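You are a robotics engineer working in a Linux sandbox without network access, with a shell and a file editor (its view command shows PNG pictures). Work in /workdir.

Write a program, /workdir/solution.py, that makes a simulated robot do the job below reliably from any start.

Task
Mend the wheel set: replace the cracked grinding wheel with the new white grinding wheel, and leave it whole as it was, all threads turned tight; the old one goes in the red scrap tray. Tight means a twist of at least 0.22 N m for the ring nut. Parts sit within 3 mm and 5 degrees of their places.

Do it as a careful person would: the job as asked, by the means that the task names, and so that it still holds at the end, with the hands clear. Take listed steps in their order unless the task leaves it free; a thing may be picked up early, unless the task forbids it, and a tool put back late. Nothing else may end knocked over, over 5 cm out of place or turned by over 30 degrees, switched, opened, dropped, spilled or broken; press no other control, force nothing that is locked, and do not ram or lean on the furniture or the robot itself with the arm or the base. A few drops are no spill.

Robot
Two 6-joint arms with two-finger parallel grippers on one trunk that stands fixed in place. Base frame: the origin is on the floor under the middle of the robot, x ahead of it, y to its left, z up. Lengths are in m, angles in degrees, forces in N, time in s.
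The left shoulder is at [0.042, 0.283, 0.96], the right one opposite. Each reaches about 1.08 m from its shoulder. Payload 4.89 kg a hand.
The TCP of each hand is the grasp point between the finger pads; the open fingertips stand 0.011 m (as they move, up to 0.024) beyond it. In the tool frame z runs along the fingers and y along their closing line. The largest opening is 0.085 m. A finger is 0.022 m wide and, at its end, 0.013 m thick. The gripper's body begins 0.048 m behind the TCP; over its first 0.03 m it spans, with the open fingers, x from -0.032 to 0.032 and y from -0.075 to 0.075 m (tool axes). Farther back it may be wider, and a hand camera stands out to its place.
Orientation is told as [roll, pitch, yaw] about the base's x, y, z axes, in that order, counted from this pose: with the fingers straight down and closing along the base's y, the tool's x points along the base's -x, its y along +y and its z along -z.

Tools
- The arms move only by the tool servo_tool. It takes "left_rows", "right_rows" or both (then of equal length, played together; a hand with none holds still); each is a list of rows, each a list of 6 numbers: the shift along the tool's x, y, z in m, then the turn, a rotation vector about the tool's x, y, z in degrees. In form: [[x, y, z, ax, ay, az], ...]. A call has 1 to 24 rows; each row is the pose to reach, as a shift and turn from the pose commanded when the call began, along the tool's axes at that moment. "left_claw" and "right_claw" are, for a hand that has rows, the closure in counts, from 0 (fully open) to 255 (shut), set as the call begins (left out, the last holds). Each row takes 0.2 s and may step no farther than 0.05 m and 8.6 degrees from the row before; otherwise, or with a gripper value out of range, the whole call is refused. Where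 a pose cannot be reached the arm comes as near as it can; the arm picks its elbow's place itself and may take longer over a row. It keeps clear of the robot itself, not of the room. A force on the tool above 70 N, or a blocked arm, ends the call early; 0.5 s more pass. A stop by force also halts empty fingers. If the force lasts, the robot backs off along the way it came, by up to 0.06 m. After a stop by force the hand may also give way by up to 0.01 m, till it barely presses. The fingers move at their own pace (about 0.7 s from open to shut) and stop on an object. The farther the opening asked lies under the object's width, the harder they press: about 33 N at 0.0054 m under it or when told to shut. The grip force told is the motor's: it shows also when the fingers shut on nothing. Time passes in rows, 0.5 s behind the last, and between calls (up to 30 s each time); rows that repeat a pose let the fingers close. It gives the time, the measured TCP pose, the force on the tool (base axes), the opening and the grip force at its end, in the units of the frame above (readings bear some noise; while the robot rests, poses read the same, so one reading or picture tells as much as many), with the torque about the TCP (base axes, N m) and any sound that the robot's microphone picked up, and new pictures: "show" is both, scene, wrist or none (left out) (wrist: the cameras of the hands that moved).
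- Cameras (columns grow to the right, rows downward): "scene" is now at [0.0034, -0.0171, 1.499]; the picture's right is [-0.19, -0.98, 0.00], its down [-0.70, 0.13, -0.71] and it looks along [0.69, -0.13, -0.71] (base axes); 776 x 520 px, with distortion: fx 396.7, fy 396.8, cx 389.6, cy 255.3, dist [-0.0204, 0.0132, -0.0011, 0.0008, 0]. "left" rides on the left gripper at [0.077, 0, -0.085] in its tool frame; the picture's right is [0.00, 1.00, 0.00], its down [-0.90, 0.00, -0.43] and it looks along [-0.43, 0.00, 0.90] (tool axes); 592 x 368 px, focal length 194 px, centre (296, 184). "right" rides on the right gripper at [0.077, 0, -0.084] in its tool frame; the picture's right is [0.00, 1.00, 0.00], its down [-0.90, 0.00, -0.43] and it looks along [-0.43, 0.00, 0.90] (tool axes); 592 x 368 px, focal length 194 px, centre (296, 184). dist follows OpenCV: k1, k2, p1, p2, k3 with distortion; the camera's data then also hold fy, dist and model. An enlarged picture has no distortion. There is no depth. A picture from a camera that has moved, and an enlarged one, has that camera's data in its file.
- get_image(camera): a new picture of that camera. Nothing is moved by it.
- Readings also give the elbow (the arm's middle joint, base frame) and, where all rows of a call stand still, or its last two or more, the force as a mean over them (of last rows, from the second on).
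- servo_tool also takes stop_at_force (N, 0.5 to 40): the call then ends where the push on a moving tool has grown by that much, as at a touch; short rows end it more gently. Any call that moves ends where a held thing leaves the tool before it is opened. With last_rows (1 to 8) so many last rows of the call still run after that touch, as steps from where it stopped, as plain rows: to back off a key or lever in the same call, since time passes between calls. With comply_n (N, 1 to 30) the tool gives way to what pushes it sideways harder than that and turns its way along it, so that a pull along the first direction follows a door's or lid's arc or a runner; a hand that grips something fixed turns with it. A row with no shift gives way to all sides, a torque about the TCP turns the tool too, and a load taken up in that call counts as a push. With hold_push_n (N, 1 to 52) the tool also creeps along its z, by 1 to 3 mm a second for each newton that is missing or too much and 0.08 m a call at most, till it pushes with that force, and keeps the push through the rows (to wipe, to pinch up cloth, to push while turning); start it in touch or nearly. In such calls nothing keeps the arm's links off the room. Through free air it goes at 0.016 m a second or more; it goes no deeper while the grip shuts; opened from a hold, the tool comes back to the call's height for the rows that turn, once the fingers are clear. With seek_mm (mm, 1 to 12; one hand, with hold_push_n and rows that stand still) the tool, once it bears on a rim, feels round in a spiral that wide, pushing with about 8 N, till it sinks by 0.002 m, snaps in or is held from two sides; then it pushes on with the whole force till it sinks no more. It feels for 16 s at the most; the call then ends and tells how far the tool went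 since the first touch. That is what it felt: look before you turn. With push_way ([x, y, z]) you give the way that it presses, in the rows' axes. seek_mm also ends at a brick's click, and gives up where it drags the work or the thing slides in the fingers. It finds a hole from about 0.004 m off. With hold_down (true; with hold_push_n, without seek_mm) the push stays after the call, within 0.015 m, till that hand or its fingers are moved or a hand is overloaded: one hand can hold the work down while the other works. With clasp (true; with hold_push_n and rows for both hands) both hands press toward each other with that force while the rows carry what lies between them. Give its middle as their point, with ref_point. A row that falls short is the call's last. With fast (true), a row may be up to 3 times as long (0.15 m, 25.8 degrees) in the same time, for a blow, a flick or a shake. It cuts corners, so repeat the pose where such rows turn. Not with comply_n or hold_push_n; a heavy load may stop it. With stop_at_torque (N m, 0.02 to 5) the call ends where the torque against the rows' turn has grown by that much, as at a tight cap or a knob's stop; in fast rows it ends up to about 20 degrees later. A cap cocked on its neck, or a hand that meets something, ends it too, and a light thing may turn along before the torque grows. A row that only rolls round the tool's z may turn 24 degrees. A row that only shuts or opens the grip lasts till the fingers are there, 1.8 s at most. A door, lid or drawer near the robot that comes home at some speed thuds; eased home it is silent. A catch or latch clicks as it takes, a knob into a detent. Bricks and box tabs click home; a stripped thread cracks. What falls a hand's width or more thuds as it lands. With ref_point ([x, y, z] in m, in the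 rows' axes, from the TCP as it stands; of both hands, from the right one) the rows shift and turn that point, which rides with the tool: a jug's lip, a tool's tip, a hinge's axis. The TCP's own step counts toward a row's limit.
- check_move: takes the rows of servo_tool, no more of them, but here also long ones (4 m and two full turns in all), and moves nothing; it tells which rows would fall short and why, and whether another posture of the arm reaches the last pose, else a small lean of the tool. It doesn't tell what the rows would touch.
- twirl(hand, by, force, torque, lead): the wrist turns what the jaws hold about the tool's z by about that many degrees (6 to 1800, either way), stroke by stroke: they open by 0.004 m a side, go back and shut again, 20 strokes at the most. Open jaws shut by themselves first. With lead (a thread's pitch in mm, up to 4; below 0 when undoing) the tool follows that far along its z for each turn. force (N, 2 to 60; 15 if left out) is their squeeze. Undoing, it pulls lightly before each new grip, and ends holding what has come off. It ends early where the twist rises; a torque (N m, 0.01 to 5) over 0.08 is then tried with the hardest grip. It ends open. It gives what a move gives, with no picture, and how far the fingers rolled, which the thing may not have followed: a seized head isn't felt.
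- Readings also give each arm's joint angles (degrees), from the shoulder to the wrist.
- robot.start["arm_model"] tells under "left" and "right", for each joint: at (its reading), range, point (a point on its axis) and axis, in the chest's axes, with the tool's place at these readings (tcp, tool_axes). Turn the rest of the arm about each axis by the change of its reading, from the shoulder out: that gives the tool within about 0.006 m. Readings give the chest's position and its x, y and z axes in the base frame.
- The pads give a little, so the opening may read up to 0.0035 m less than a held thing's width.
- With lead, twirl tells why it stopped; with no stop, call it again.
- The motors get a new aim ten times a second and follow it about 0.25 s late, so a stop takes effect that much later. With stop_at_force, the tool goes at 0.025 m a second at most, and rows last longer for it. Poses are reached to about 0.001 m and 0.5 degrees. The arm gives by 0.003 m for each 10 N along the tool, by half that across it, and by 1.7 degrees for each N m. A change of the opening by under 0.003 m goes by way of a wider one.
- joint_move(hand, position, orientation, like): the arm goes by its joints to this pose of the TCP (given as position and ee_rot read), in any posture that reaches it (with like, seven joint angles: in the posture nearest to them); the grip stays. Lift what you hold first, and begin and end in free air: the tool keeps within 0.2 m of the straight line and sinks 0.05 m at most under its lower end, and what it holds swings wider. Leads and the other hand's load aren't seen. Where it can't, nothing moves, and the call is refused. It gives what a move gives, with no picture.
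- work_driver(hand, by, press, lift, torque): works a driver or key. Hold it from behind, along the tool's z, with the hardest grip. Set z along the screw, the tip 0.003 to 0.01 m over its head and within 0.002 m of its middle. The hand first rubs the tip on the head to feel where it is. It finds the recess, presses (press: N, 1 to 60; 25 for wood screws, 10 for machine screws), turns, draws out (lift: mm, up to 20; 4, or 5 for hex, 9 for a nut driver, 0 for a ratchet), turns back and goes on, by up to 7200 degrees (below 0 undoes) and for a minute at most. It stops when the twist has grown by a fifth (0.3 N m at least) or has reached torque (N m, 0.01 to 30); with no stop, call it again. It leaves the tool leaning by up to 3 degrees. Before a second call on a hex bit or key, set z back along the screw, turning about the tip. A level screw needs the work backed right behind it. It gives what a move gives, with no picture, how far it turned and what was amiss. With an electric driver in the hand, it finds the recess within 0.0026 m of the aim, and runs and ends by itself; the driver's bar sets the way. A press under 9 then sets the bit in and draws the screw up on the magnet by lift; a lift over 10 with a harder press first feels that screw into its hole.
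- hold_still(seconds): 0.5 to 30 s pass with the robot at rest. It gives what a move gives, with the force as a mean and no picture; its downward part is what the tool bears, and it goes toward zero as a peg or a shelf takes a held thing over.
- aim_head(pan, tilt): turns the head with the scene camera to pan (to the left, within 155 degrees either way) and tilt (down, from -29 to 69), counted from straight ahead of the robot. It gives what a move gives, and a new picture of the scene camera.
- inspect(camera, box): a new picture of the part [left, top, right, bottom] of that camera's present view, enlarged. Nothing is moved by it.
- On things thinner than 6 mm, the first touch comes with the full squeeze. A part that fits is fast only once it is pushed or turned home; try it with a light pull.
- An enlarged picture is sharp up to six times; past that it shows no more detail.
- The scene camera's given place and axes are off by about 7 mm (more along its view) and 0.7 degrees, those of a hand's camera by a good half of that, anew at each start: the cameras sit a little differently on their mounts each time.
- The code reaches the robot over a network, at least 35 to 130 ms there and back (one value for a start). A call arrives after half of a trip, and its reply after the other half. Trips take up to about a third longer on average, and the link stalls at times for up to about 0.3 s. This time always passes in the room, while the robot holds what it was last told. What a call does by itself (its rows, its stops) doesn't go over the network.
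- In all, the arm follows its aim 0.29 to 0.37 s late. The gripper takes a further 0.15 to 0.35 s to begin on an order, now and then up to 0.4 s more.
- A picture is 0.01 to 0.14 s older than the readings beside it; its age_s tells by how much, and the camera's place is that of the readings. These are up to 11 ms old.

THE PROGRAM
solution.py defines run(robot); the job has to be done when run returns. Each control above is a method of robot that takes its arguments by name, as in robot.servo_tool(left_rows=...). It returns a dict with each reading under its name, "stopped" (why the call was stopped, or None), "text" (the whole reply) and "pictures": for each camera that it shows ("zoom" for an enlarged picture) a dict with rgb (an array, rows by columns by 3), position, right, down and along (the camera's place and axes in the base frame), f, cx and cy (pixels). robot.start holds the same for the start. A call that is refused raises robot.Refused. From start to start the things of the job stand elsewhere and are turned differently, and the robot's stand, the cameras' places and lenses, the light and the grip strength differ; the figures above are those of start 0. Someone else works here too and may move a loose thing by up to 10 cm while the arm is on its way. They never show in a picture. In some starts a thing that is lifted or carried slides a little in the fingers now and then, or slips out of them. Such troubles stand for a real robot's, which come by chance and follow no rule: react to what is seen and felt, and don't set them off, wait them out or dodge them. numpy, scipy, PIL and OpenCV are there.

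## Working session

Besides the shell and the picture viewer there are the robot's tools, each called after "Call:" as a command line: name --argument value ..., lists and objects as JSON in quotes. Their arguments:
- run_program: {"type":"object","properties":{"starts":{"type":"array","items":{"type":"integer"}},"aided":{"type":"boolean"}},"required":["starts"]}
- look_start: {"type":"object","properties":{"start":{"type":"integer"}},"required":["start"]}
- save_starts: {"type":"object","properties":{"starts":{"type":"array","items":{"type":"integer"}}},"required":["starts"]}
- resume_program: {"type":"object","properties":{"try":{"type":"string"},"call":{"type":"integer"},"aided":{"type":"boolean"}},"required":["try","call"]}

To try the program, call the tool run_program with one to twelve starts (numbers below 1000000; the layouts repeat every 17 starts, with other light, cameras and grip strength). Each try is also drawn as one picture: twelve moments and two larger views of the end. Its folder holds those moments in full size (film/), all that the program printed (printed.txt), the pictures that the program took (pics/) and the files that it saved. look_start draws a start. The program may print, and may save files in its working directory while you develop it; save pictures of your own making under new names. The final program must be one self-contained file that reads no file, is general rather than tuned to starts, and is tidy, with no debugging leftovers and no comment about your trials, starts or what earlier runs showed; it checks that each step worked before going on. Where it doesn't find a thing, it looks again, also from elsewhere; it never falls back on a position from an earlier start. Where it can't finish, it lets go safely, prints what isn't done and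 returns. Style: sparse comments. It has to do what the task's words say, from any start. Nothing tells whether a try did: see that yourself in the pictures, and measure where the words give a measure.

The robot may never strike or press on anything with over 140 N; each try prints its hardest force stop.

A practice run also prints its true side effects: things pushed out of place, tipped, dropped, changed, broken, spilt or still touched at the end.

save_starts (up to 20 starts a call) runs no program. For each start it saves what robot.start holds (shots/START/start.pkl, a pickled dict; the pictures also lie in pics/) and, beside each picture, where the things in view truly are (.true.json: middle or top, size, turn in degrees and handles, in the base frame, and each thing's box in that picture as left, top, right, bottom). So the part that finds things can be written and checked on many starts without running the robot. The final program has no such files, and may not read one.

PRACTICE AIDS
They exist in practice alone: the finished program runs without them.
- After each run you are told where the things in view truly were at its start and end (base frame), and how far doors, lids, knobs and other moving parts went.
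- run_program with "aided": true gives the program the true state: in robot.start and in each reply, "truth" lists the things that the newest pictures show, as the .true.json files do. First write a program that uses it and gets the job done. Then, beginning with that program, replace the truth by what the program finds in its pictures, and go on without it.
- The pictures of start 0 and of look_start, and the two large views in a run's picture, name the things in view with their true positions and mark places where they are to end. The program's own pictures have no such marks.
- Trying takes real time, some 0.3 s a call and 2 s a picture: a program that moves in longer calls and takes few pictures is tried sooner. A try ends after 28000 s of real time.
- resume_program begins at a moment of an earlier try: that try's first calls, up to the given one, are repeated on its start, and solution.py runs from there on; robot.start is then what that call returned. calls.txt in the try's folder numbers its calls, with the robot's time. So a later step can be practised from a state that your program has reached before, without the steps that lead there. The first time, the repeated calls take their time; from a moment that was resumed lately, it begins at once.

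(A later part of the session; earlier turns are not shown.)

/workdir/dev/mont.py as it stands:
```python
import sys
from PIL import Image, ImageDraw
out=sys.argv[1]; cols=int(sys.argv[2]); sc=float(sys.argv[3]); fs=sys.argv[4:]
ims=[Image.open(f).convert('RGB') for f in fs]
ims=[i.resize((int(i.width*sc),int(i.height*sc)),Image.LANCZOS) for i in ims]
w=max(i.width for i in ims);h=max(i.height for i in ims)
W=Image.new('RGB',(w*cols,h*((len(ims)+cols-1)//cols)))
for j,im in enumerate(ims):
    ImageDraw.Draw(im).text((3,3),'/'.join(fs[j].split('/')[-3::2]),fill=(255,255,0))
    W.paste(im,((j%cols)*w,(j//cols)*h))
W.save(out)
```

Call:
run_program --starts '[4]' --aided true

```text
start 4: the program ran to its end; ended at 105 s after 98 calls; force stops 0; side effects: none; picture: runs/006_start4/film.png
truly, at the start (base frame, m): wheel hub middle [0.718, -0.02, 0.791], turned -90.0 degrees; white grinding wheel middle [0.718, -0.26, 0.767], turned -90.0 degrees; wheel flange middle [0.718, -0.02, 0.793], turned -90.0 degrees; spacer ring middle [0.718, -0.02, 0.805], turned -90.0 degrees; ring nut middle [0.718, -0.02, 0.819], turned -90.0 degrees; cracked grinding wheel middle [0.718, -0.02, 0.779], turned -90.0 degrees; wheel scrap top [0.718, 0.24, 0.724], turned -90.0 degrees; red scrap tray middle [0.718, 0.24, 0.735], turned -90.0 degrees
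truly, at the end (base frame, m): wheel hub middle [0.718, -0.02, 0.791], turned -90.0 degrees; white grinding wheel middle [0.718, -0.26, 0.767], turned -90.0 degrees; wheel flange middle [0.718, -0.02, 0.793], turned -90.0 degrees; spacer ring middle [0.718, -0.02, 0.805], turned -90.0 degrees; ring nut middle [0.718, -0.02, 0.82], turned 155.0 degrees; cracked grinding wheel middle [0.718, -0.02, 0.779], turned -90.0 degrees; wheel scrap top [0.718, 0.24, 0.724], turned -90.0 degrees; red scrap tray middle [0.718, 0.24, 0.735], turned -90.0 degrees; leaflet middle [0.986, -0.101, 0.853], turned -80.0 degrees
e is now the measured one
4 3 [0.7165, -0.0106, 0.8475] [7.5, -0.2, -160.4] None [-0.02, 0.0, -0.01] 0.0379 [(154.0, 0.813, 0), (-90.0, 0.762, 0)] None
4 4 [0.7165, -0.0105, 0.8475] [7.5, -0.2, -160.4] None [-0.02, 0.0, 0.0] 0.0379 [(154.0, 0.813, 0), (-90.0, 0.762, 0)] None
pull [0.7156, -0.0095, 0.8485] [-0.15, 0.06, -0.14] [(154.0, 0.813, 0), (-90.0, 0.762, 0)]
   T ring nut [0.718, -0.02, 0.82] 154.0 0 [0.813, 0.828]
at right t 82.0 p [0.7147, -0.0081, 0.8466] r [8.1, -0.3, -159.9] F [1.0, 0.1, -0.2] T [-0.02, -0.02, 0.01] w 0.0622 g 0.0 q  stop 
grip right t 83.5 p [0.7145, -0.0082, 0.8472] r [8.1, -0.3, -159.9] F [1.2, -0.4, 1.5] T [-0.01, -0.06, 0.02] w 0.0384 g 0.7 q  stop 
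5 0 [0.7148, -0.0074, 0.8472] [8.2, -0.3, -159.9] None [-0.08, -0.07, -0.08] 0.0384 [(155.0, 0.813, 0), (-90.0, 0.762, 0)] None
5 1 [0.7144, -0.0062, 0.8472] [8.1, -0.3, -159.9] None [-0.02, -0.01, -0.03] 0.0379 [(155.0, 0.813, 0), (-90.0, 0.762, 0)] None
5 2 [0.7132, -0.005, 0.8461] [8.6, -0.5, -159.9] None [0.01, -0.01, 0.04] 0.0379 [(155.0, 0.813, 0), (-90.0, 0.762, 0)] None
5 3 [0.7132, -0.005, 0.8462] [8.6, -0.5, -159.4] None [0.01, 0.0, -0.02] 0.0379 [(155.0, 0.813, 0), (-90.0, 0.762, 0)] None
5 4 [0.7131, -0.0042, 0.8464] [8.6, -0.5, -159.4] None [-0.02, 0.01, -0.02] 0.0379 [(155.0, 0.813, 0), (-90.0, 0.762, 0)] None
pull [0.713, -0.004, 0.8486] [-0.06, -0.21, 0.07] [(155.0, 0.813, 0), (-90.0, 0.762, 0)]
   T ring nut [0.718, -0.02, 0.82] 155.0 0 [0.813, 0.828]
at right t 95.3 p [0.7117, -0.0021, 0.8466] r [9.1, -0.6, -159.4] F [0.1, 0.4, -0.1] T [0.0, -0.02, -0.02] w 0.062 g 0.0 q  stop 
grip right t 96.6 p [0.7117, -0.0021, 0.8466] r [9.1, -0.6, -159.4] F [0.7, -0.2, -0.3] T [0.04, 0.01, -0.02] w 0.0381 g 0.0 q  stop 
6 0 [0.712, -0.001, 0.8465] [9.1, -0.6, -159.4] None [0.02, 0.0, 0.0] 0.0381 [(155.0, 0.813, 0), (-90.0, 0.762, 0)] None
6 1 [0.712, -0.001, 0.8464] [8.9, -1.1, -158.9] None [-0.01, 0.0, 0.0] 0.0381 [(155.0, 0.813, 0), (-90.0, 0.762, 0)] None
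6 2 [0.7106, -0.0001, 0.8464] [8.9, -1.1, -158.8] None [-0.01, -0.02, -0.03] 0.0381 [(155.0, 0.813, 0), (-90.0, 0.762, 0)] None
6 3 [0.7108, 0.0011, 0.8465] [9.4, -1.2, -158.9] None [-0.02, -0.02, 0.01] 0.0381 [(155.0, 0.813, 0), (-90.0, 0.762, 0)] None
6 4 [0.7109, 0.0009, 0.8466] [9.4, -1.2, -158.9] None [0.01, 0.0, 0.03] 0.0381 [(155.0, 0.813, 0), (-90.0, 0.762, 0)] None
pull [0.7109, 0.0018, 0.8496] [0.34, 0.23, 0.28] [(155.0, 0.813, 0), (-90.0, 0.762, 0)]
   T ring nut [0.718, -0.02, 0.82] 155.0 0 [0.813, 0.828]
```

```bash
cd /workdir; cut -c1-200 runs/006_start4/printed.txt
```

```text
at right t 8.0 p [0.7179, -0.02, 0.834] r [0.1, 0.0, -99.9] F [0.5, 0.2, 0.0] T [0.01, 0.01, -0.05] w 0.0683 g 0.1 q  stop 
grip right t 9.4 p [0.7181, -0.02, 0.8341] r [0.1, 0.0, -100.0] F [1.5, 1.2, 1.1] T [0.01, -0.02, 0.02] w 0.0492 g 34.2 q  stop 
0 0 [0.718, -0.02, 0.8344] [0.0, 0.0, -52.0] [0.04, 0.03, -0.42] [0.03, -0.05, 0.04] 0.0492 [(-42.0, 0.812, 0), (-87.0, 0.762, 0)] None
0 1 [0.718, -0.02, 0.8345] [0.0, 0.2, -4.0] [-3.57, -1.16, -0.18] [-0.02, 0.04, -0.04] 0.0492 [(6.0, 0.812, 0), (-87.0, 0.762, 0)] None
0 2 [0.718, -0.02, 0.8348] [0.1, 0.1, 43.9] [-0.71, -0.22, -0.49] [0.04, -0.02, -0.02] 0.0492 [(54.0, 0.812, 0), (-87.0, 0.762, 0)] None
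0 3 [0.7178, -0.0202, 0.835] [0.1, -0.1, 92.2] [-0.13, 2.97, -0.53] [0.02, 0.01, -0.05] 0.0492 [(103.0, 0.812, 0), (-87.0, 0.762, 0)] None
0 4 [0.7179, -0.0202, 0.8353] [0.1, -0.1, 140.2] [0.05, 3.1, -0.44] [-0.02, 0.0, -0.04] 0.0492 [(151.0, 0.813, 0), (-87.0, 0.762, 0)] None
pull [0.7179, -0.0203, 0.8353] [0.88, 3.55, -4.44] [(151.0, 0.813, 0), (-87.0, 0.762, 0)]
   T ring nut [0.718, -0.02, 0.82] 151.0 0 [0.813, 0.828]
at right t 27.4 p [0.7166, -0.0159, 0.8356] r [0.7, 0.1, -162.7] F [0.1, 0.0, 0.6] T [-0.03, -0.02, 0.01] w 0.0617 g 0.1 q  stop 
grip right t 28.9 p [0.7181, -0.0192, 0.8368] r [1.2, 0.2, -162.9] F [2.1, -8.8, 2.6] T [-0.19, -0.05, -0.03] w 0.0485 g 31.7 q  stop 
1 0 [0.718, -0.0191, 0.8368] [1.3, 0.2, -162.9] None [-0.23, -0.09, -0.05] 0.0485 [(152.0, 0.813, 0), (-87.0, 0.762, 0)] None
1 1 [0.718, -0.0189, 0.8368] [1.5, 0.2, -163.0] None [-0.32, -0.13, -0.04] 0.0485 [(152.0, 0.813, 1), (-87.0, 0.762, 1)] None
1 2 [0.7181, -0.0184, 0.8369] [1.8, 0.0, -162.7] None [-0.33, -0.18, -0.05] 0.0485 [(152.0, 0.812, 1), (-87.0, 0.762, 1)] None
1 3 [0.7181, -0.0182, 0.8369] [1.9, 0.0, -162.7] None [-0.4, -0.16, -0.02] 0.0485 [(152.0, 0.812, 1), (-88.0, 0.762, 1)] None
1 4 [0.7178, -0.0176, 0.8373] [2.5, 0.1, -162.5] None [-0.38, -0.11, -0.03] 0.0485 [(153.0, 0.812, 2), (-88.0, 0.762, 2)] None
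pull [0.7175, -0.0173, 0.8375] [6.5, -13.06, 0.91] [(153.0, 0.812, 2), (-88.0, 0.762, 2)]
   T ring nut [0.718, -0.02, 0.82] 153.0 0 [0.813, 0.828]
at right t 41.1 p [0.7164, -0.0146, 0.8374] r [2.8, 0.0, -162.0] F [0.5, 0.6, 0.6] T [-0.01, -0.02, -0.01] w 0.062 g 0.0 q  stop 
grip right t 42.6 p [0.7181, -0.0183, 0.839] r [3.3, 0.1, -162.1] F [1.6, -9.5, 3.4] T [-0.2, -0.06, -0.07] w 0.0482 g 30.8 q  stop 
2 0 [0.7181, -0.0182, 0.839] [3.4, 0.1, -162.1] None [-0.19, -0.07, -0.05] 0.0482 [(153.0, 0.813, 1), (-88.0, 0.762, 1)] None
2 1 [0.7179, -0.0174, 0.8393] [3.9, 0.1, -161.9] None [-0.2, -0.01, -0.03] 0.0482 [(153.0, 0.812, 1), (-88.0, 0.762, 1)] None
2 2 [0.7178, -0.0172, 0.8394] [4.1, 0.1, -161.9] None [-0.27, -0.03, -0.02] 0.0482 [(153.0, 0.812, 1), (-88.0, 0.762, 1)] None
2 3 [0.7177, -0.0169, 0.8394] [4.3, 0.0, -161.9] None [-0.37, -0.05, -0.01] 0.0482 [(153.0, 0.812, 2), (-89.0, 0.762, 2)] None
2 4 [0.7177, -0.0167, 0.8395] [4.4, 0.0, -161.9] None [-0.42, -0.11, -0.05] 0.0482 [(153.0, 0.812, 2), (-89.0, 0.762, 2)] None
pull [0.7175, -0.0162, 0.8398] [4.17, -12.97, 0.85] [(153.0, 0.812, 2), (-89.0, 0.762, 2)]
   T ring nut [0.718, -0.02, 0.82] 153.0 0 [0.813, 0.828]
at right t 54.7 p [0.7162, -0.0139, 0.84] r [4.4, 0.0, -161.4] F [0.3, -0.3, -0.3] T [0.01, 0.0, -0.02] w 0.0621 g 0.1 q  stop 
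grip right t 56.2 p [0.7179, -0.0174, 0.8416] r [5.3, 0.0, -161.6] F [0.8, -10.6, 4.7] T [-0.28, 0.03, -0.01] w 0.049 g 33.8 q  stop 
3 0 [0.7179, -0.0172, 0.8417] [5.5, -0.1, -161.7] None [-0.35, 0.02, -0.04] 0.049 [(153.0, 0.813, 1), (-89.0, 0.762, 1)] None
3 1 [0.7177, -0.0169, 0.8418] [5.7, 0.0, -161.4] None [-0.24, -0.02, -0.04] 0.049 [(154.0, 0.812, 1), (-89.0, 0.762, 1)] None
3 2 [0.7176, -0.0166, 0.842] [6.0, 0.0, -161.4] None [-0.43, -0.07, -0.08] 0.049 [(154.0, 0.812, 1), (-89.0, 0.762, 1)] None
3 3 [0.7176, -0.0162, 0.8421] [6.2, 0.0, -161.2] None [-0.47, -0.16, -0.04] 0.049 [(154.0, 0.812, 1), (-89.0, 0.762, 1)] None
3 4 [0.7174, -0.0161, 0.8423] [6.2, -0.1, -161.2] None [-0.48, -0.16, -0.06] 0.049 [(154.0, 0.812, 2), (-90.0, 0.762, 2)] None
pull [0.7172, -0.0157, 0.8426] [5.23, -13.95, 2.7] [(154.0, 0.812, 2), (-90.0, 0.762, 2)]
   T ring nut [0.718, -0.02, 0.82] 154.0 0 [0.813, 0.828]
at right t 68.6 p [0.7163, -0.0136, 0.8427] r [6.6, -0.1, -160.7] F [0.0, 0.1, -0.3] T [0.01, 0.0, 0.01] w 0.062 g 0.1 q  stop 
grip right t 70.1 p [0.7168, -0.0126, 0.8472] r [7.0, 0.0, -160.7] F [-0.3, -1.6, 9.2] T [-0.17, -0.05, -0.01] w 0.0396 g 4.3 q  stop 
4 0 [0.7168, -0.0126, 0.8472] [7.0, 0.0, -160.7] None [-0.21, -0.07, -0.01] 0.0396 [(154.0, 0.813, 0), (-90.0, 0.762, 0)] None
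4 1 [0.7168, -0.0124, 0.8472] [7.1, 0.0, -160.7] None [-0.26, -0.08, 0.03] 0.0389 [(154.0, 0.813, 0), (-90.0, 0.762, 0)] None
4 2 [0.7166, -0.0116, 0.8474] [7.6, -0.2, -160.4] None [-0.02, -0.03, 0.01] 0.0379 [(154.0, 0.813, 0), (-90.0, 0.762, 0)] stopped in row 2 (right hand): the held thing left the tool; the commanded pos
4 3 [0.7165, -0.0106, 0.8475] [7.5, -0.2, -160.4] None [-0.02, 0.0, -0.01] 0.0379 [(154.0, 0.813, 0), (-90.0, 0.762, 0)] None
4 4 [0.7165, -0.0105, 0.8475] [7.5, -0.2, -160.4] None [-0.02, 0.0, 0.0] 0.0379 [(154.0, 0.813, 0), (-90.0, 0.762, 0)] None
pull [0.7156, -0.0095, 0.8485] [-0.15, 0.06, -0.14] [(154.0, 0.813, 0), (-90.0, 0.762, 0)]
   T ring nut [0.718, -0.02, 0.82] 154.0 0 [0.813, 0.828]
at right t 82.0 p [0.7147, -0.0081, 0.8466] r [8.1, -0.3, -159.9] F [1.0, 0.1, -0.2] T [-0.02, -0.02, 0.01] w 0.0622 g 0.0 q  stop 
grip right t 83.5 p [0.7145, -0.0082, 0.8472] r [8.1, -0.3, -159.9] F [1.2, -0.4, 1.5] T [-0.01, -0.06, 0.02] w 0.0384 g 0.7 q  stop 
5 0 [0.7148, -0.0074, 0.8472] [8.2, -0.3, -159.9] None [-0.08, -0.07, -0.08] 0.0384 [(155.0, 0.813, 0), (-90.0, 0.762, 0)] None
5 1 [0.7144, -0.0062, 0.8472] [8.1, -0.3, -159.9] None [-0.02, -0.01, -0.03] 0.0379 [(155.0, 0.813, 0), (-90.0, 0.762, 0)] None
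5 2 [0.7132, -0.005, 0.8461] [8.6, -0.5, -159.9] None [0.01, -0.01, 0.04] 0.0379 [(155.0, 0.813, 0), (-90.0, 0.762, 0)] None
5 3 [0.7132, -0.005, 0.8462] [8.6, -0.5, -159.4] None [0.01, 0.0, -0.02] 0.0379 [(155.0, 0.813, 0), (-90.0, 0.762, 0)] None
5 4 [0.7131, -0.0042, 0.8464] [8.6, -0.5, -159.4] None [-0.02, 0.01, -0.02] 0.0379 [(155.0, 0.813, 0), (-90.0, 0.762, 0)] None
pull [0.713, -0.004, 0.8486] [-0.06, -0.21, 0.07] [(155.0, 0.813, 0), (-90.0, 0.762, 0)]
   T ring nut [0.718, -0.02, 0.82] 155.0 0 [0.813, 0.828]
at right t 95.3 p [0.7117, -0.0021, 0.8466] r [9.1, -0.6, -159.4] F [0.1, 0.4, -0.1] T [0.0, -0.02, -0.02] w 0.062 g 0.0 q  stop 
grip right t 96.6 p [0.7117, -0.0021, 0.8466] r [9.1, -0.6, -159.4] F [0.7, -0.2, -0.3] T [0.04, 0.01, -0.02] w 0.0381 g 0.0 q  stop 
6 0 [0.712, -0.001, 0.8465] [9.1, -0.6, -159.4] None [0.02, 0.0, 0.0] 0.0381 [(155.0, 0.813, 0), (-90.0, 0.762, 0)] None
6 1 [0.712, -0.001, 0.8464] [8.9, -1.1, -158.9] None [-0.01, 0.0, 0.0] 0.0381 [(155.0, 0.813, 0), (-90.0, 0.762, 0)] None
6 2 [0.7106, -0.0001, 0.8464] [8.9, -1.1, -158.8] None [-0.01, -0.02, -0.03] 0.0381 [(155.0, 0.813, 0), (-90.0, 0.762, 0)] None
6 3 [0.7108, 0.0011, 0.8465] [9.4, -1.2, -158.9] None [-0.02, -0.02, 0.01] 0.0381 [(155.0, 0.813, 0), (-90.0, 0.762, 0)] None
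6 4 [0.7109, 0.0009, 0.8466] [9.4, -1.2, -158.9] None [0.01, 0.0, 0.03] 0.0381 [(155.0, 0.813, 0), (-90.0, 0.762, 0)] None
pull [0.7109, 0.0018, 0.8496] [0.34, 0.23, 0.28] [(155.0, 0.813, 0), (-90.0, 0.762, 0)]
   T ring nut [0.718, -0.02, 0.82] 155.0 0 [0.813, 0.828]
```

```bash
cd /workdir; cat > dev/base.py <<'EOF'
import numpy as np, cv2, time
from scipy.spatial.transform import Rotation as Rot
R0 = np.diag([-1.0, 1.0, -1.0]); Z = np.array([0, 0, 1.0])
def rot_of(rpy): return Rot.from_euler('xyz', rpy, degrees=True).as_matrix() @ R0
def rpy_of(R): return Rot.from_matrix(R @ R0.T).as_euler('xyz', degrees=True)
def rv(v): return Rot.from_rotvec(v, degrees=True).as_matrix()
def rvec(R): return Rot.from_matrix(R).as_rotvec(degrees=True)
D = rot_of([0, 0, 0])
def down(yaw): return rot_of([0, 0, yaw])
def project(pic, P):
    d = np.asarray(P, float) - pic['position']
    x, y, z = d @ pic['right'], d @ pic['down'], d @ pic['along']
    return np.stack([pic['cx'] + pic['f'] * x / z, pic['cy'] + pic.get('fy', pic['f']) * y / z], -1)
def tip(w): return np.sqrt(0.05705**2 - (w / 2 - 0.005)**2) - 0.032
def claw_of(w): return int(np.clip(round(255 * (1 - w / 0.085)), 0, 255))
def truth(o): return {t['name']: t for t in o['truth']}
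class Bot:
    def __init__(s, robot):
        s.r = robot; s.q = False; s.last = robot.start
        if 'left_position' not in s.last: s.last = robot.hold_still(seconds=0.5)
        s.cmd = {h: s.pose(h) for h in ('left', 'right')}
    def pose(s, h): return np.array(s.last[h + '_position']), rot_of(s.last[h + '_ee_rot'])
    def sync(s, h): s.cmd[h] = s.pose(h)
    def call(s, name, **kw):
        out = getattr(s.r, name)(**kw)
        if 'left_position' in out: s.last = out
        return out
    def play(s, paths, claws=None, **kw):
        n = len(next(iter(paths.values())))
        for i in range(0, n, 24):
            a = {}
            for h, path in paths.items():
                p0, Rc = s.cmd[h]
                a[h + '_rows'] = [[float(x) for x in np.r_[Rc.T @ (p - p0), rvec(Rc.T @ R)]] for p, R in path[i:i + 24]]
                if claws and claws.get(h) is not None: a[h + '_claw'] = claws[h]
            o = s.call('servo_tool', **a, **kw)
            for h, path in paths.items():
                if o['stopped']: s.sync(h)
                else: s.cmd[h] = path[i:i + 24][-1]
            if o['stopped']: break
        return o
    def count(s, a, b, step, dang):
        return max(1, int(np.ceil(max(np.linalg.norm(b[0] - a[0]) / step, np.linalg.norm(rvec(a[1].T @ b[1])) / dang) - 1e-6)))
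    def line(s, a, b, n):
        w = rvec(a[1].T @ b[1])
        return [(a[0] + (b[0] - a[0]) * k / n, a[1] @ rv(w * k / n)) for k in range(1, n + 1)]
    def go(s, h, p, R=None, claw=None, step=0.04, dang=8.0, rest=0, **kw):
        t = (np.array(p, float), s.cmd[h][1] if R is None else R)
        return s.play({h: s.line(s.cmd[h], t, s.count(s.cmd[h], t, step, dang)) + [t] * rest}, {h: claw}, **kw)
    def go2(s, T, claws=None, step=0.04, dang=8.0, rest=0, **kw):
        n = max(s.count(s.cmd[h], t, step, dang) for h, t in T.items())
        return s.play({h: s.line(s.cmd[h], t, n) + [t] * rest for h, t in T.items()}, claws, **kw)
    def fine(s, h, p, R, n=3, **kw):
        o = s.go(h, p, R, rest=2, **kw)
        for i in range(n):
            if o['stopped'] or (np.linalg.norm(s.pose(h)[0] - p) < 0.0004 and np.linalg.norm(rvec(s.pose(h)[1].T @ R)) < 0.25): break
            s.sync(h); o = s.go(h, p, R, rest=1)
        return o
    def grip(s, h, claw, n=1, **kw): return s.play({h: [s.cmd[h]] * n}, {h: claw}, **kw)
    def show(s, h, tag=''):
        o = s.last
        print(tag, h[0], o['time_s'], 'p', o[h + '_position'], 'r', o[h + '_ee_rot'], 'F', o.get(h + '_mean force', o[h + '_contact_force']), 'T', o[h + '_wrist_torque'], 'w', o[h + '_grip_width'], 'g', o[h + '_grasp_force'], o[h + '_joint angles'] if s.q else '', (o['stopped'] or '')[:100], ' '.join(l for l in o['text'].split('\n') if 'sound' in l or 'hear' in l))
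def tr(robot, names=None, cam='scene'):
    o = robot.get_image(camera=cam)
    print('   T', [(t['name'][:12], t['centre'], t['yaw'], t['tilt'], t['foot_top_z'][0]) for t in o['truth'] if 'centre' in t and (names is None or any(n in t['name'] for n in names))])
def extra(o):
    print('   X', [l[:260] for l in o['text'].split('\n') if not l.startswith(('left', 'right', 'chest', 'head', 'time_s'))])
EOF
cat dev/base.py > solution.py; cat >> solution.py <<'EOF'
def run(robot):
    b = Bot(robot); h = 'right'
    c = np.array([0.718, -0.02, 0.0])
    b.go(h, c + Z * 0.88, D, claw=50)
    z = 0.8125 + tip(0.05)
    for k in range(8):
        b.go(h, c + Z * z, down(10), dang=22 if k else 8)
        b.go(h, c + Z * z, down(-100), dang=22); b.fine(h, c + Z * z, down(-100))
        b.grip(h, 140); b.show(h, 'grip')
        for i in range(3):
            z += 0.002 * 80 / 360
            o = b.go(h, c + Z * z, down(-100 + 80 * (i + 1)), dang=20, rest=2, show='wrist' if k > 3 or i == 2 else 'none')
            if 'truth' in o and o['pictures']:
                t = truth(o)
                print(k, i, o['right_position'][2], o.get('right_mean force'), o['right_wrist_torque'][2], [(t[n]['yaw'], t[n]['foot_top_z'][0], t[n]['tilt']) for n in ('ring nut', 'wheel hub') if n in t], o['stopped'])
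        o = b.go(h, c + Z * (z + 0.002), rest=3)
        print('  pull', o['right_position'][2], o.get('right_mean force'))
        if o['right_mean force'][2] > -2.5: break
        b.go(h, c + Z * z)
        b.grip(h, 70)
    o = b.go(h, c + Z * (z + 0.04), step=0.005, stop_at_force=6); b.show(h, 'lift'); tr(robot, ['nut', 'hub'], h)
EOF
```

```text
(no output)
```

Call:
run_program --starts '[4]' --aided true

```text
start 4: the program ran to its end; ended at 39 s after 27 calls; force stops 0; side effects: wheel nut is still touched; picture: runs/007_start4/film.png
truly, at the start (base frame, m): wheel hub middle [0.718, -0.02, 0.791], turned -90.0 degrees; white grinding wheel middle [0.718, -0.26, 0.767], turned -90.0 degrees; wheel flange middle [0.718, -0.02, 0.793], turned -90.0 degrees; spacer ring middle [0.718, -0.02, 0.805], turned -90.0 degrees; ring nut middle [0.718, -0.02, 0.819], turned -90.0 degrees; cracked grinding wheel middle [0.718, -0.02, 0.779], turned -90.0 degrees; wheel scrap top [0.718, 0.24, 0.724], turned -90.0 degrees; red scrap tray middle [0.718, 0.24, 0.735], turned -90.0 degrees
truly, at the end (base frame, m): wheel hub middle [0.718, -0.02, 0.791], turned -87.0 degrees; white grinding wheel middle [0.718, -0.26, 0.767], turned -90.0 degrees; wheel flange middle [0.718, -0.02, 0.793], turned -87.0 degrees; spacer ring middle [0.718, -0.02, 0.805], turned -87.0 degrees; ring nut middle [0.718, -0.02, 0.822], turned 34.0 degrees; cracked grinding wheel middle [0.718, -0.02, 0.779], turned -87.0 degrees; wheel scrap top [0.718, 0.24, 0.724], turned -90.0 degrees; leaflet middle [0.986, -0.101, 0.853], turned -80.0 degrees; red scrap tray middle [0.718, 0.24, 0.735], turned -90.0 degrees
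grip r 11.2 p [0.7182, -0.0199, 0.8332] r [-0.2, 0.1, -99.8] F [-0.31, 0.38, 0.03] T [0.01, 0.07, 0.0] w 0.0489 g 33.3   
0 2 0.8345 [0.24, 0.05, 0.39] 0.02 [(150.0, 0.813, 0), (-87.0, 0.762, 0)] None
  pull 0.8346 [0.18, 0.35, -5.08]
grip r 30.1 p [0.7181, -0.0195, 0.836] r [0.0, -0.4, -100.4] F [-0.98, 0.11, 0.41] T [0.0, 0.05, 0.0] w 0.0491 g 33.5   
1 2 0.8373 [-0.78, -2.93, 2.82] -0.07 [(31.0, 0.814, 0), (-87.0, 0.762, 0)] None
  pull 0.8373 [0.19, -2.91, -1.33]
lift r 38.4 p [0.718, -0.0199, 0.8379] r [0.1, 0.1, 139.8] F [-1.2, 0.5, 0.6] T [-0.01, 0.07, 0.03] w 0.0483 g 31.3  stopped in row 2 (right hand): the force on the tool changed by as much as was asked; the commanded  
   T [('wheel hub', [0.718, -0.02, 0.791], -87.0, 0, 0.762), ('ring nut', [0.718, -0.02, 0.822], 34.0, 0, 0.814)]
```

```bash
cd /workdir; cut -c1-200 runs/007_start4/printed.txt | head -22
```

```text
grip r 11.2 p [0.7182, -0.0199, 0.8332] r [-0.2, 0.1, -99.8] F [-0.31, 0.38, 0.03] T [0.01, 0.07, 0.0] w 0.0489 g 33.3   
0 2 0.8345 [0.24, 0.05, 0.39] 0.02 [(150.0, 0.813, 0), (-87.0, 0.762, 0)] None
  pull 0.8346 [0.18, 0.35, -5.08]
grip r 30.1 p [0.7181, -0.0195, 0.836] r [0.0, -0.4, -100.4] F [-0.98, 0.11, 0.41] T [0.0, 0.05, 0.0] w 0.0491 g 33.5   
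1 2 0.8373 [-0.78, -2.93, 2.82] -0.07 [(31.0, 0.814, 0), (-87.0, 0.762, 0)] None
  pull 0.8373 [0.19, -2.91, -1.33]
lift r 38.4 p [0.718, -0.0199, 0.8379] r [0.1, 0.1, 139.8] F [-1.2, 0.5, 0.6] T [-0.01, 0.07, 0.03] w 0.0483 g 31.3  stopped in row 2 (right hand): the force on the tool changed by as much as was aske
   T [('wheel hub', [0.718, -0.02, 0.791], -87.0, 0, 0.762), ('ring nut', [0.718, -0.02, 0.822], 34.0, 0, 0.814)]
```

```bash
cd /workdir; cat dev/base.py > solution.py; cat >> solution.py <<'EOF'
def run(robot):
    b = Bot(robot); h = 'right'
    c = np.array([0.718, -0.02, 0.0])
    b.go(h, c + Z * 0.88, D, claw=50)
    z = 0.8125 + tip(0.05)
    for k in range(9):
        b.go(h, c + Z * z, down(10), dang=22 if k else 8)
        b.go(h, c + Z * z, down(-100), dang=22, rest=2)
        b.grip(h, 140); b.show(h, 'grip')
        n = 6 if k > 3 else 3
        for i in range(n):
            z += 0.002 * 240 / n / 360
            o = b.go(h, c + Z * z, down(-100 + 240 / n * (i + 1)), dang=20, rest=2, show='wrist' if k > 3 or i == n - 1 else 'none')
            if 'truth' in o and o['pictures']:
                t = truth(o)
                print(k, i, o['time_s'], o['right_position'][2], o.get('right_mean force'), o['right_wrist_torque'][2], [(t[n]['yaw'], t[n]['foot_top_z'][0], t[n]['tilt']) for n in ('ring nut', 'wheel hub') if n in t], o['stopped'])
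        z0 = o['right_position'][2]
        o = b.go(h, c + Z * (z + 0.0025), rest=3)
        print('  pull', o['right_position'][2], o.get('right_mean force'))
        if o['right_position'][2] - z0 > 0.0015: break
        b.go(h, c + Z * z)
        b.grip(h, 70)
    o = b.go(h, c + Z * (z + 0.04), step=0.005, stop_at_force=6); b.show(h, 'lift'); tr(robot, ['nut', 'hub'], h)
EOF
```

```text
(no output)
```

Call:
run_program --starts '[4]' --aided true

```text
start 4: the program ran to its end; ended at 98 s after 61 calls; force stops 0; side effects: wheel nut is still touched; picture: runs/008_start4/film.png
truly, at the start (base frame, m): wheel hub middle [0.718, -0.02, 0.791], turned -90.0 degrees; white grinding wheel middle [0.718, -0.26, 0.767], turned -90.0 degrees; wheel flange middle [0.718, -0.02, 0.793], turned -90.0 degrees; spacer ring middle [0.718, -0.02, 0.805], turned -90.0 degrees; ring nut middle [0.718, -0.02, 0.819], turned -90.0 degrees; cracked grinding wheel middle [0.718, -0.02, 0.779], turned -90.0 degrees; wheel scrap top [0.718, 0.24, 0.724], turned -90.0 degrees; red scrap tray middle [0.718, 0.24, 0.735], turned -90.0 degrees
truly, at the end (base frame, m): wheel hub middle [0.718, -0.02, 0.791], turned -87.0 degrees; white grinding wheel middle [0.718, -0.26, 0.767], turned -90.0 degrees; wheel flange middle [0.718, -0.02, 0.793], turned -87.0 degrees; spacer ring middle [0.718, -0.02, 0.805], turned -87.0 degrees; ring nut middle [0.718, -0.02, 0.866], turned -86.0 degrees; cracked grinding wheel middle [0.718, -0.02, 0.779], turned -87.0 degrees; wheel scrap top [0.718, 0.24, 0.724], turned -90.0 degrees; leaflet middle [0.986, -0.101, 0.853], turned -80.0 degrees; red scrap tray middle [0.718, 0.24, 0.735], turned -90.0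 degrees
.1, 0.1, -100.2] F [0.62, 0.02, 0.2] T [-0.04, 0.01, -0.03] w 0.0492 g 33.7   
0 2 14.2 0.8358 [-0.61, 0.23, 2.37] -0.04 [(151.0, 0.813, 0), (-87.0, 0.762, 0)] None
  pull 0.8358 [0.25, 0.27, -2.53]
grip r 23.1 p [0.718, -0.0199, 0.8346] r [-0.2, 0.1, -100.1] F [-1.03, 0.1, 0.13] T [0.02, 0.05, -0.01] w 0.0488 g 33.9   
1 2 28.7 0.8359 [-0.11, -0.04, -0.13] 0.03 [(32.0, 0.814, 0), (-87.0, 0.762, 0)] None
  pull 0.836 [0.32, 0.51, -7.3]
grip r 37.6 p [0.718, -0.0199, 0.8362] r [-0.1, -0.1, -100.0] F [0.65, 0.13, 0.02] T [-0.01, -0.05, -0.03] w 0.0489 g 34.0   
2 2 43.2 0.8378 [-0.24, -3.2, 0.56] -0.07 [(-88.0, 0.815, 0), (-87.0, 0.762, 0)] None
  pull 0.8379 [3.39, 0.81, -3.82]
grip r 52.5 p [0.718, -0.0199, 0.8385] r [-0.3, -0.1, -99.8] F [-0.17, 0.13, 0.25] T [0.03, 0.0, -0.03] w 0.0487 g 33.6   
3 2 58.1 0.8398 [2.85, 0.91, 1.89] -0.04 [(154.0, 0.817, 0), (-87.0, 0.762, 0)] None
  pull 0.8398 [3.47, 1.31, -2.06]
grip r 67.0 p [0.718, -0.0204, 0.8391] r [0.0, 0.0, -100.0] F [-0.68, 0.28, -0.14] T [0.0, 0.01, 0.0] w 0.0484 g 30.7   
4 0 68.5 0.8393 [0.33, 0.19, 0.21] 0.01 [(-166.0, 0.817, 0), (-87.0, 0.762, 0)] None
4 1 70.0 0.8394 [0.35, 0.12, 0.28] 0.03 [(-126.0, 0.817, 0), (-87.0, 0.762, 0)] None
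4 2 71.5 0.8396 [0.73, 0.48, 0.26] -0.01 [(-86.0, 0.817, 0), (-87.0, 0.762, 0)] None
4 3 73.0 0.8399 [3.09, 1.04, -0.04] -0.05 [(-46.0, 0.818, 0), (-87.0, 0.762, 0)] None
4 4 74.5 0.8402 [0.11, 0.35, 0.25] 0.01 [(-6.0, 0.818, 0), (-87.0, 0.762, 0)] None
4 5 76.1 0.8404 [-0.56, -0.18, 0.2] 0.0 [(34.0, 0.818, 0), (-87.0, 0.762, 0)] None
  pull 0.8404 [0.6, 0.41, -5.03]
grip r 85.1 p [0.7178, -0.0201, 0.8402] r [-0.1, -0.2, -100.2] F [0.13, -0.08, 0.2] T [-0.02, -0.06, 0.0] w 0.0484 g 31.0   
5 0 86.6 0.8404 [0.1, -0.22, -0.01] -0.04 [(74.0, 0.818, 0), (-87.0, 0.762, 0)] None
5 1 88.1 0.8407 [-0.12, 0.71, 0.25] -0.01 [(114.0, 0.818, 0), (-87.0, 0.762, 0)] None
5 2 89.6 0.8412 [-0.14, -0.03, -0.49] 0.0 [(154.0, 0.819, 0), (-87.0, 0.762, 0)] None
5 3 91.1 0.8412 [-0.03, -0.17, -0.67] -0.02 [(-166.0, 0.819, 0), (-87.0, 0.762, 0)] None
5 4 92.6 0.8411 [-0.11, -0.14, -0.14] 0.03 [(-126.0, 0.819, 0), (-87.0, 0.762, 0)] None
5 5 94.1 0.8413 [0.26, 0.15, -0.2] -0.01 [(-86.0, 0.819, 0), (-87.0, 0.762, 0)] None
  pull 0.8437 [0.07, 0.33, -1.6]
lift r 97.8 p [0.7178, -0.02, 0.881] r [0.1, -0.2, 139.8] F [0.3, -0.5, -1.4] T [-0.02, 0.04, 0.06] w 0.0484 g 30.5   
   T [('wheel hub', [0.718, -0.02, 0.791], -87.0, 0, 0.762), ('ring nut', [0.718, -0.02, 0.866], -86.0, 0, 0.859)]
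```

```bash
cd /workdir; cut -c1-200 runs/008_start4/printed.txt | head -16; tail -15 runs/008_start4/calls.txt
```

```text
grip r 8.6 p [0.7176, -0.0207, 0.8343] r [-0.1, 0.1, -100.2] F [0.62, 0.02, 0.2] T [-0.04, 0.01, -0.03] w 0.0492 g 33.7   
0 2 14.2 0.8358 [-0.61, 0.23, 2.37] -0.04 [(151.0, 0.813, 0), (-87.0, 0.762, 0)] None
  pull 0.8358 [0.25, 0.27, -2.53]
grip r 23.1 p [0.718, -0.0199, 0.8346] r [-0.2, 0.1, -100.1] F [-1.03, 0.1, 0.13] T [0.02, 0.05, -0.01] w 0.0488 g 33.9   
1 2 28.7 0.8359 [-0.11, -0.04, -0.13] 0.03 [(32.0, 0.814, 0), (-87.0, 0.762, 0)] None
  pull 0.836 [0.32, 0.51, -7.3]
grip r 37.6 p [0.718, -0.0199, 0.8362] r [-0.1, -0.1, -100.0] F [0.65, 0.13, 0.02] T [-0.01, -0.05, -0.03] w 0.0489 g 34.0   
2 2 43.2 0.8378 [-0.24, -3.2, 0.56] -0.07 [(-88.0, 0.815, 0), (-87.0, 0.762, 0)] None
  pull 0.8379 [3.39, 0.81, -3.82]
grip r 52.5 p [0.718, -0.0199, 0.8385] r [-0.3, -0.1, -99.8] F [-0.17, 0.13, 0.25] T [0.03, 0.0, -0.03] w 0.0487 g 33.6   
3 2 58.1 0.8398 [2.85, 0.91, 1.89] -0.04 [(154.0, 0.817, 0), (-87.0, 0.762, 0)] None
  pull 0.8398 [3.47, 1.31, -2.06]
grip r 67.0 p [0.718, -0.0204, 0.8391] r [0.0, 0.0, -100.0] F [-0.68, 0.28, -0.14] T [0.0, 0.01, 0.0] w 0.0484 g 30.7   
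4 0 68.5 0.8393 [0.33, 0.19, 0.21] 0.01 [(-166.0, 0.817, 0), (-87.0, 0.762, 0)] None
4 1 70.0 0.8394 [0.35, 0.12, 0.28] 0.03 [(-126.0, 0.817, 0), (-87.0, 0.762, 0)] None
4 2 71.5 0.8396 [0.73, 0.48, 0.26] -0.01 [(-86.0, 0.817, 0), (-87.0, 0.762, 0)] None
47 77.6 s servo_tool
48 78.5 s servo_tool
49 79.7 s servo_tool
50 81.6 s servo_tool
51 83.7 s servo_tool
52 85.1 s servo_tool
53 86.6 s servo_tool
54 88.1 s servo_tool
55 89.6 s servo_tool
56 91.1 s servo_tool
57 92.6 s servo_tool
58 94.1 s servo_tool
59 95.5 s servo_tool
60 97.8 s servo_tool
61 97.9 s get_image
```

```bash
cd /workdir; cat dev/base.py > solution.py; cat >> solution.py <<'EOF'
def run(robot):
    b = Bot(robot); h = 'right'
    c = np.array([0.718, -0.02, 0.0])
    b.go(h, c + Z * 0.88, down(70), dang=8.5); b.go(h, c + Z * 0.88, D)
    robot.inspect(camera=h, box=[216, 130, 376, 290])
    spots = [c + [-0.16, -0.11, 0], c + [-0.16, 0, 0], c + [-0.16, 0.11, 0]]
    def park(s, w):
        b.go(h, s + Z * 0.88, D)
        b.go(h, s + Z * (0.72 + tip(w) + 0.010), D, rest=2); b.show(h, 'over')
        o = b.go(h, s + Z * (0.72 + tip(w) - 0.004), D, step=0.002, stop_at_force=3); b.show(h, 'down')
        b.grip(h, 40); b.go(h, s + Z * 0.88, D); tr(robot, ['nut', 'spacer', 'flange'], h)
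    park(spots[0], 0.05)
    for s, zb, w in ((spots[1], 0.8, 0.044), (spots[2], 0.787, 0.054)):
        b.go(h, c + Z * 0.88, D); robot.inspect(camera=h, box=[226, 130, 366, 250])
        b.fine(h, c + Z * (zb + 0.002 + tip(w)), D); b.show(h, 'at')
        b.grip(h, claw_of(w - 0.008)); b.show(h, 'gripped')
        p, R = b.cmd[h]
        o = b.go(h, p + Z * 0.045, R, step=0.005, stop_at_force=6); b.show(h, 'lift'); tr(robot, ['spacer', 'flange', 'hub'], h)
        if o['stopped']: return
        b.call('hold_still', seconds=2); print(b.last['right_mean force'])
        park(s, w)
    b.go(h, c + Z * 0.88, D); robot.inspect(camera=h, box=[226, 130, 366, 250])
    b.go(h, c + [-0.07, 0, 0.85], rot_of([0, -35, 0])); robot.inspect(camera=h, box=[226, 150, 366, 270])
    b.go(h, c + [-0.15, -0.25, 0.98], D)
    tr(robot)
    sc = robot.start['pictures'].get('scene') or robot.get_image(camera='scene')['pictures']['scene']
    for P, r in ((c + Z * 0.8, 22), (c + [-0.16, 0, 0.72], 55)):
        u, v = project(sc, P)
        o = robot.inspect(camera='scene', box=[int(u - r * 1.4), int(v - r), int(u + r * 1.4), int(v + r)])
EOF
```

```text
(no output)
```

Call:
resume_program --try "008_start4" --call 61 --aided true

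```text
start 4: the program ran to its end; ended at 162 s after 50 calls; force stops 0; side effects: none; picture: runs/009_start4/film.png
truly, at the start (base frame, m): wheel hub middle [0.718, -0.02, 0.791], turned -90.0 degrees; white grinding wheel middle [0.718, -0.26, 0.767], turned -90.0 degrees; wheel flange middle [0.718, -0.02, 0.793], turned -90.0 degrees; spacer ring middle [0.718, -0.02, 0.805], turned -90.0 degrees; ring nut middle [0.718, -0.02, 0.819], turned -90.0 degrees; cracked grinding wheel middle [0.718, -0.02, 0.779], turned -90.0 degrees; wheel scrap top [0.718, 0.24, 0.724], turned -90.0 degrees; red scrap tray middle [0.718, 0.24, 0.735], turned -90.0 degrees
truly, at the end (base frame, m): wheel hub middle [0.718, -0.02, 0.791], turned -87.0 degrees; white grinding wheel middle [0.718, -0.26, 0.767], turned -90.0 degrees; wheel flange middle [0.559, 0.09, 0.726], turned -87.0 degrees; spacer ring middle [0.558, -0.019, 0.725], turned -87.0 degrees; ring nut middle [0.558, -0.129, 0.727], turned 134.0 degrees; cracked grinding wheel middle [0.718, -0.02, 0.779], turned -87.0 degrees; wheel scrap top [0.718, 0.24, 0.724], turned -90.0 degrees; red scrap tray middle [0.718, 0.24, 0.735], turned -90.0 degrees
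0.3] F [0.3, -0.1, -0.1] T [-0.01, 0.0, -0.01] w 0.0723 g 0.0   
gripped r 120.0 p [0.7178, -0.0206, 0.8243] r [-0.1, -0.4, -0.3] F [0.06, 0.19, 0.08] T [-0.05, 0.01, 0.0] w 0.0442 g 32.6   
lift r 122.5 p [0.7178, -0.0192, 0.8698] r [0.0, -0.4, -0.3] F [0.2, 0.2, -1.0] T [-0.02, 0.0, -0.02] w 0.0442 g 32.8   
   T [('wheel hub', [0.718, -0.02, 0.791], -87.0, 0, 0.762), ('wheel flange', [0.718, -0.02, 0.793], -87.0, 0, 0.787), ('spacer ring', [0.718, -0.019, 0.851], -87.0, 0, 0.845)]
[-0.06, 0.09, -0.61]
over r 128.7 p [0.5574, -0.02, 0.7498] r [0.0, -0.4, -0.3] F [0.66, 0.23, -1.29] T [-0.01, 0.0, 0.0] w 0.0442 g 33.6   
down r 130.6 p [0.5574, -0.0187, 0.7441] r [-0.1, -0.4, -0.3] F [-0.7, -0.2, 0.0] T [-0.01, -0.01, 0.02] w 0.0442 g 32.7  stopped in row 6 (right hand): the force on the tool changed by as much as was asked; the commanded  
   T [('wheel flange', [0.718, -0.02, 0.793], -87.0, 0, 0.787), ('spacer ring', [0.558, -0.019, 0.725], -87.0, 0, 0.72), ('ring nut', [0.558, -0.129, 0.727], 134.0, 0, 0.72)]
at r 139.9 p [0.7182, -0.0207, 0.8092] r [0.1, 0.1, -0.3] F [0.0, 0.1, -0.1] T [0.0, 0.0, -0.03] w 0.0721 g 0.1   
gripped r 141.8 p [0.7182, -0.0207, 0.8093] r [0.2, 0.1, -0.3] F [-0.31, 0.12, 1.19] T [0.07, 0.04, -0.03] w 0.0542 g 32.9   
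lift r 144.3 p [0.7196, -0.0207, 0.8547] r [0.2, 0.1, -0.3] F [0.9, 0.7, -0.8] T [-0.03, -0.02, 0.01] w 0.0542 g 33.4   
   T [('wheel hub', [0.718, -0.02, 0.791], -87.0, 0, 0.762), ('wheel flange', [0.719, -0.021, 0.839], -87.0, 0, 0.832), ('spacer ring', [0.558, -0.019, 0.725], -87.0, 0, 0.72)]
[-0.11, 0.2, -1.57]
over r 150.6 p [0.5587, 0.0915, 0.7508] r [0.2, -0.1, -0.2] F [0.5, 0.38, -1.79] T [-0.02, 0.0, 0.0] w 0.0542 g 33.5   
down r 152.4 p [0.5592, 0.0902, 0.7424] r [0.2, -0.1, -0.2] F [-0.4, 0.0, -0.5] T [0.0, 0.03, -0.05] w 0.0542 g 33.0  stopped in row 6 (right hand): the force on the tool changed by as much as was asked; the commanded  
   T [('wheel flange', [0.559, 0.09, 0.726], -87.0, 0, 0.72), ('spacer ring', [0.558, -0.019, 0.725], -87.0, 0, 0.72), ('ring nut', [0.558, -0.129, 0.727], 134.0, 0, 0.72)]
   T [('wheel hub', [0.718, -0.02, 0.791], -87.0, 0, 0.762), ('white grindi', [0.718, -0.26, 0.767], -90.0, 0, 0.76), ('wheel flange', [0.559, 0.09, 0.726], -87.0, 0, 0.72), ('spacer ring', [0.558, -0.019, 0.725], -87.0, 0, 0.72), ('ring nut', [0.558, -0.129, 0.727], 134.0, 0, 0.72), ('cracked grin', [0.718, -0.02, 0.779], -87.0, 0, 0.772), ('red scrap tr', [0.718, 0.24, 0.735], -90.0, 0, 0.72)]
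```

```bash
cd /workdir; head -8 runs/009_start4/printed.txt | cut -c1-220; python3 dev/mont.py pics/a.png 3 0.8 runs/009_start4/pics/*zoom.png; tail -3 runs/009_start4/calls.txt
```

```text
over r 106.4 p [0.5584, -0.1311, 0.7531] r [-0.2, 0.0, 0.2] F [0.06, -0.05, -2.03] T [-0.02, -0.04, 0.02] w 0.0483 g 30.2   
down r 108.3 p [0.5583, -0.1291, 0.7429] r [-0.2, 0.0, 0.2] F [-0.1, 0.4, 0.7] T [-0.03, 0.01, 0.02] w 0.0483 g 30.7  stopped in row 7 (right hand): the force on the tool changed by as much as was asked; the commanded  
   T [('wheel flange', [0.718, -0.02, 0.793], -87.0, 0, 0.787), ('spacer ring', [0.718, -0.02, 0.805], -87.0, 0, 0.8), ('ring nut', [0.558, -0.129, 0.727], 134.0, 0, 0.72)]
at r 118.0 p [0.7178, -0.0207, 0.8241] r [0.0, -0.4, -0.3] F [0.3, -0.1, -0.1] T [-0.01, 0.0, -0.01] w 0.0723 g 0.0   
gripped r 120.0 p [0.7178, -0.0206, 0.8243] r [-0.1, -0.4, -0.3] F [0.06, 0.19, 0.08] T [-0.05, 0.01, 0.0] w 0.0442 g 32.6   
lift r 122.5 p [0.7178, -0.0192, 0.8698] r [0.0, -0.4, -0.3] F [0.2, 0.2, -1.0] T [-0.02, 0.0, -0.02] w 0.0442 g 32.8   
   T [('wheel hub', [0.718, -0.02, 0.791], -87.0, 0, 0.762), ('wheel flange', [0.718, -0.02, 0.793], -87.0, 0, 0.787), ('spacer ring', [0.718, -0.019, 0.851], -87.0, 0, 0.845)]
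[-0.06, 0.09, -0.61]
109 161.5 s get_image
110 161.6 s inspect
111 161.9 s inspect
```

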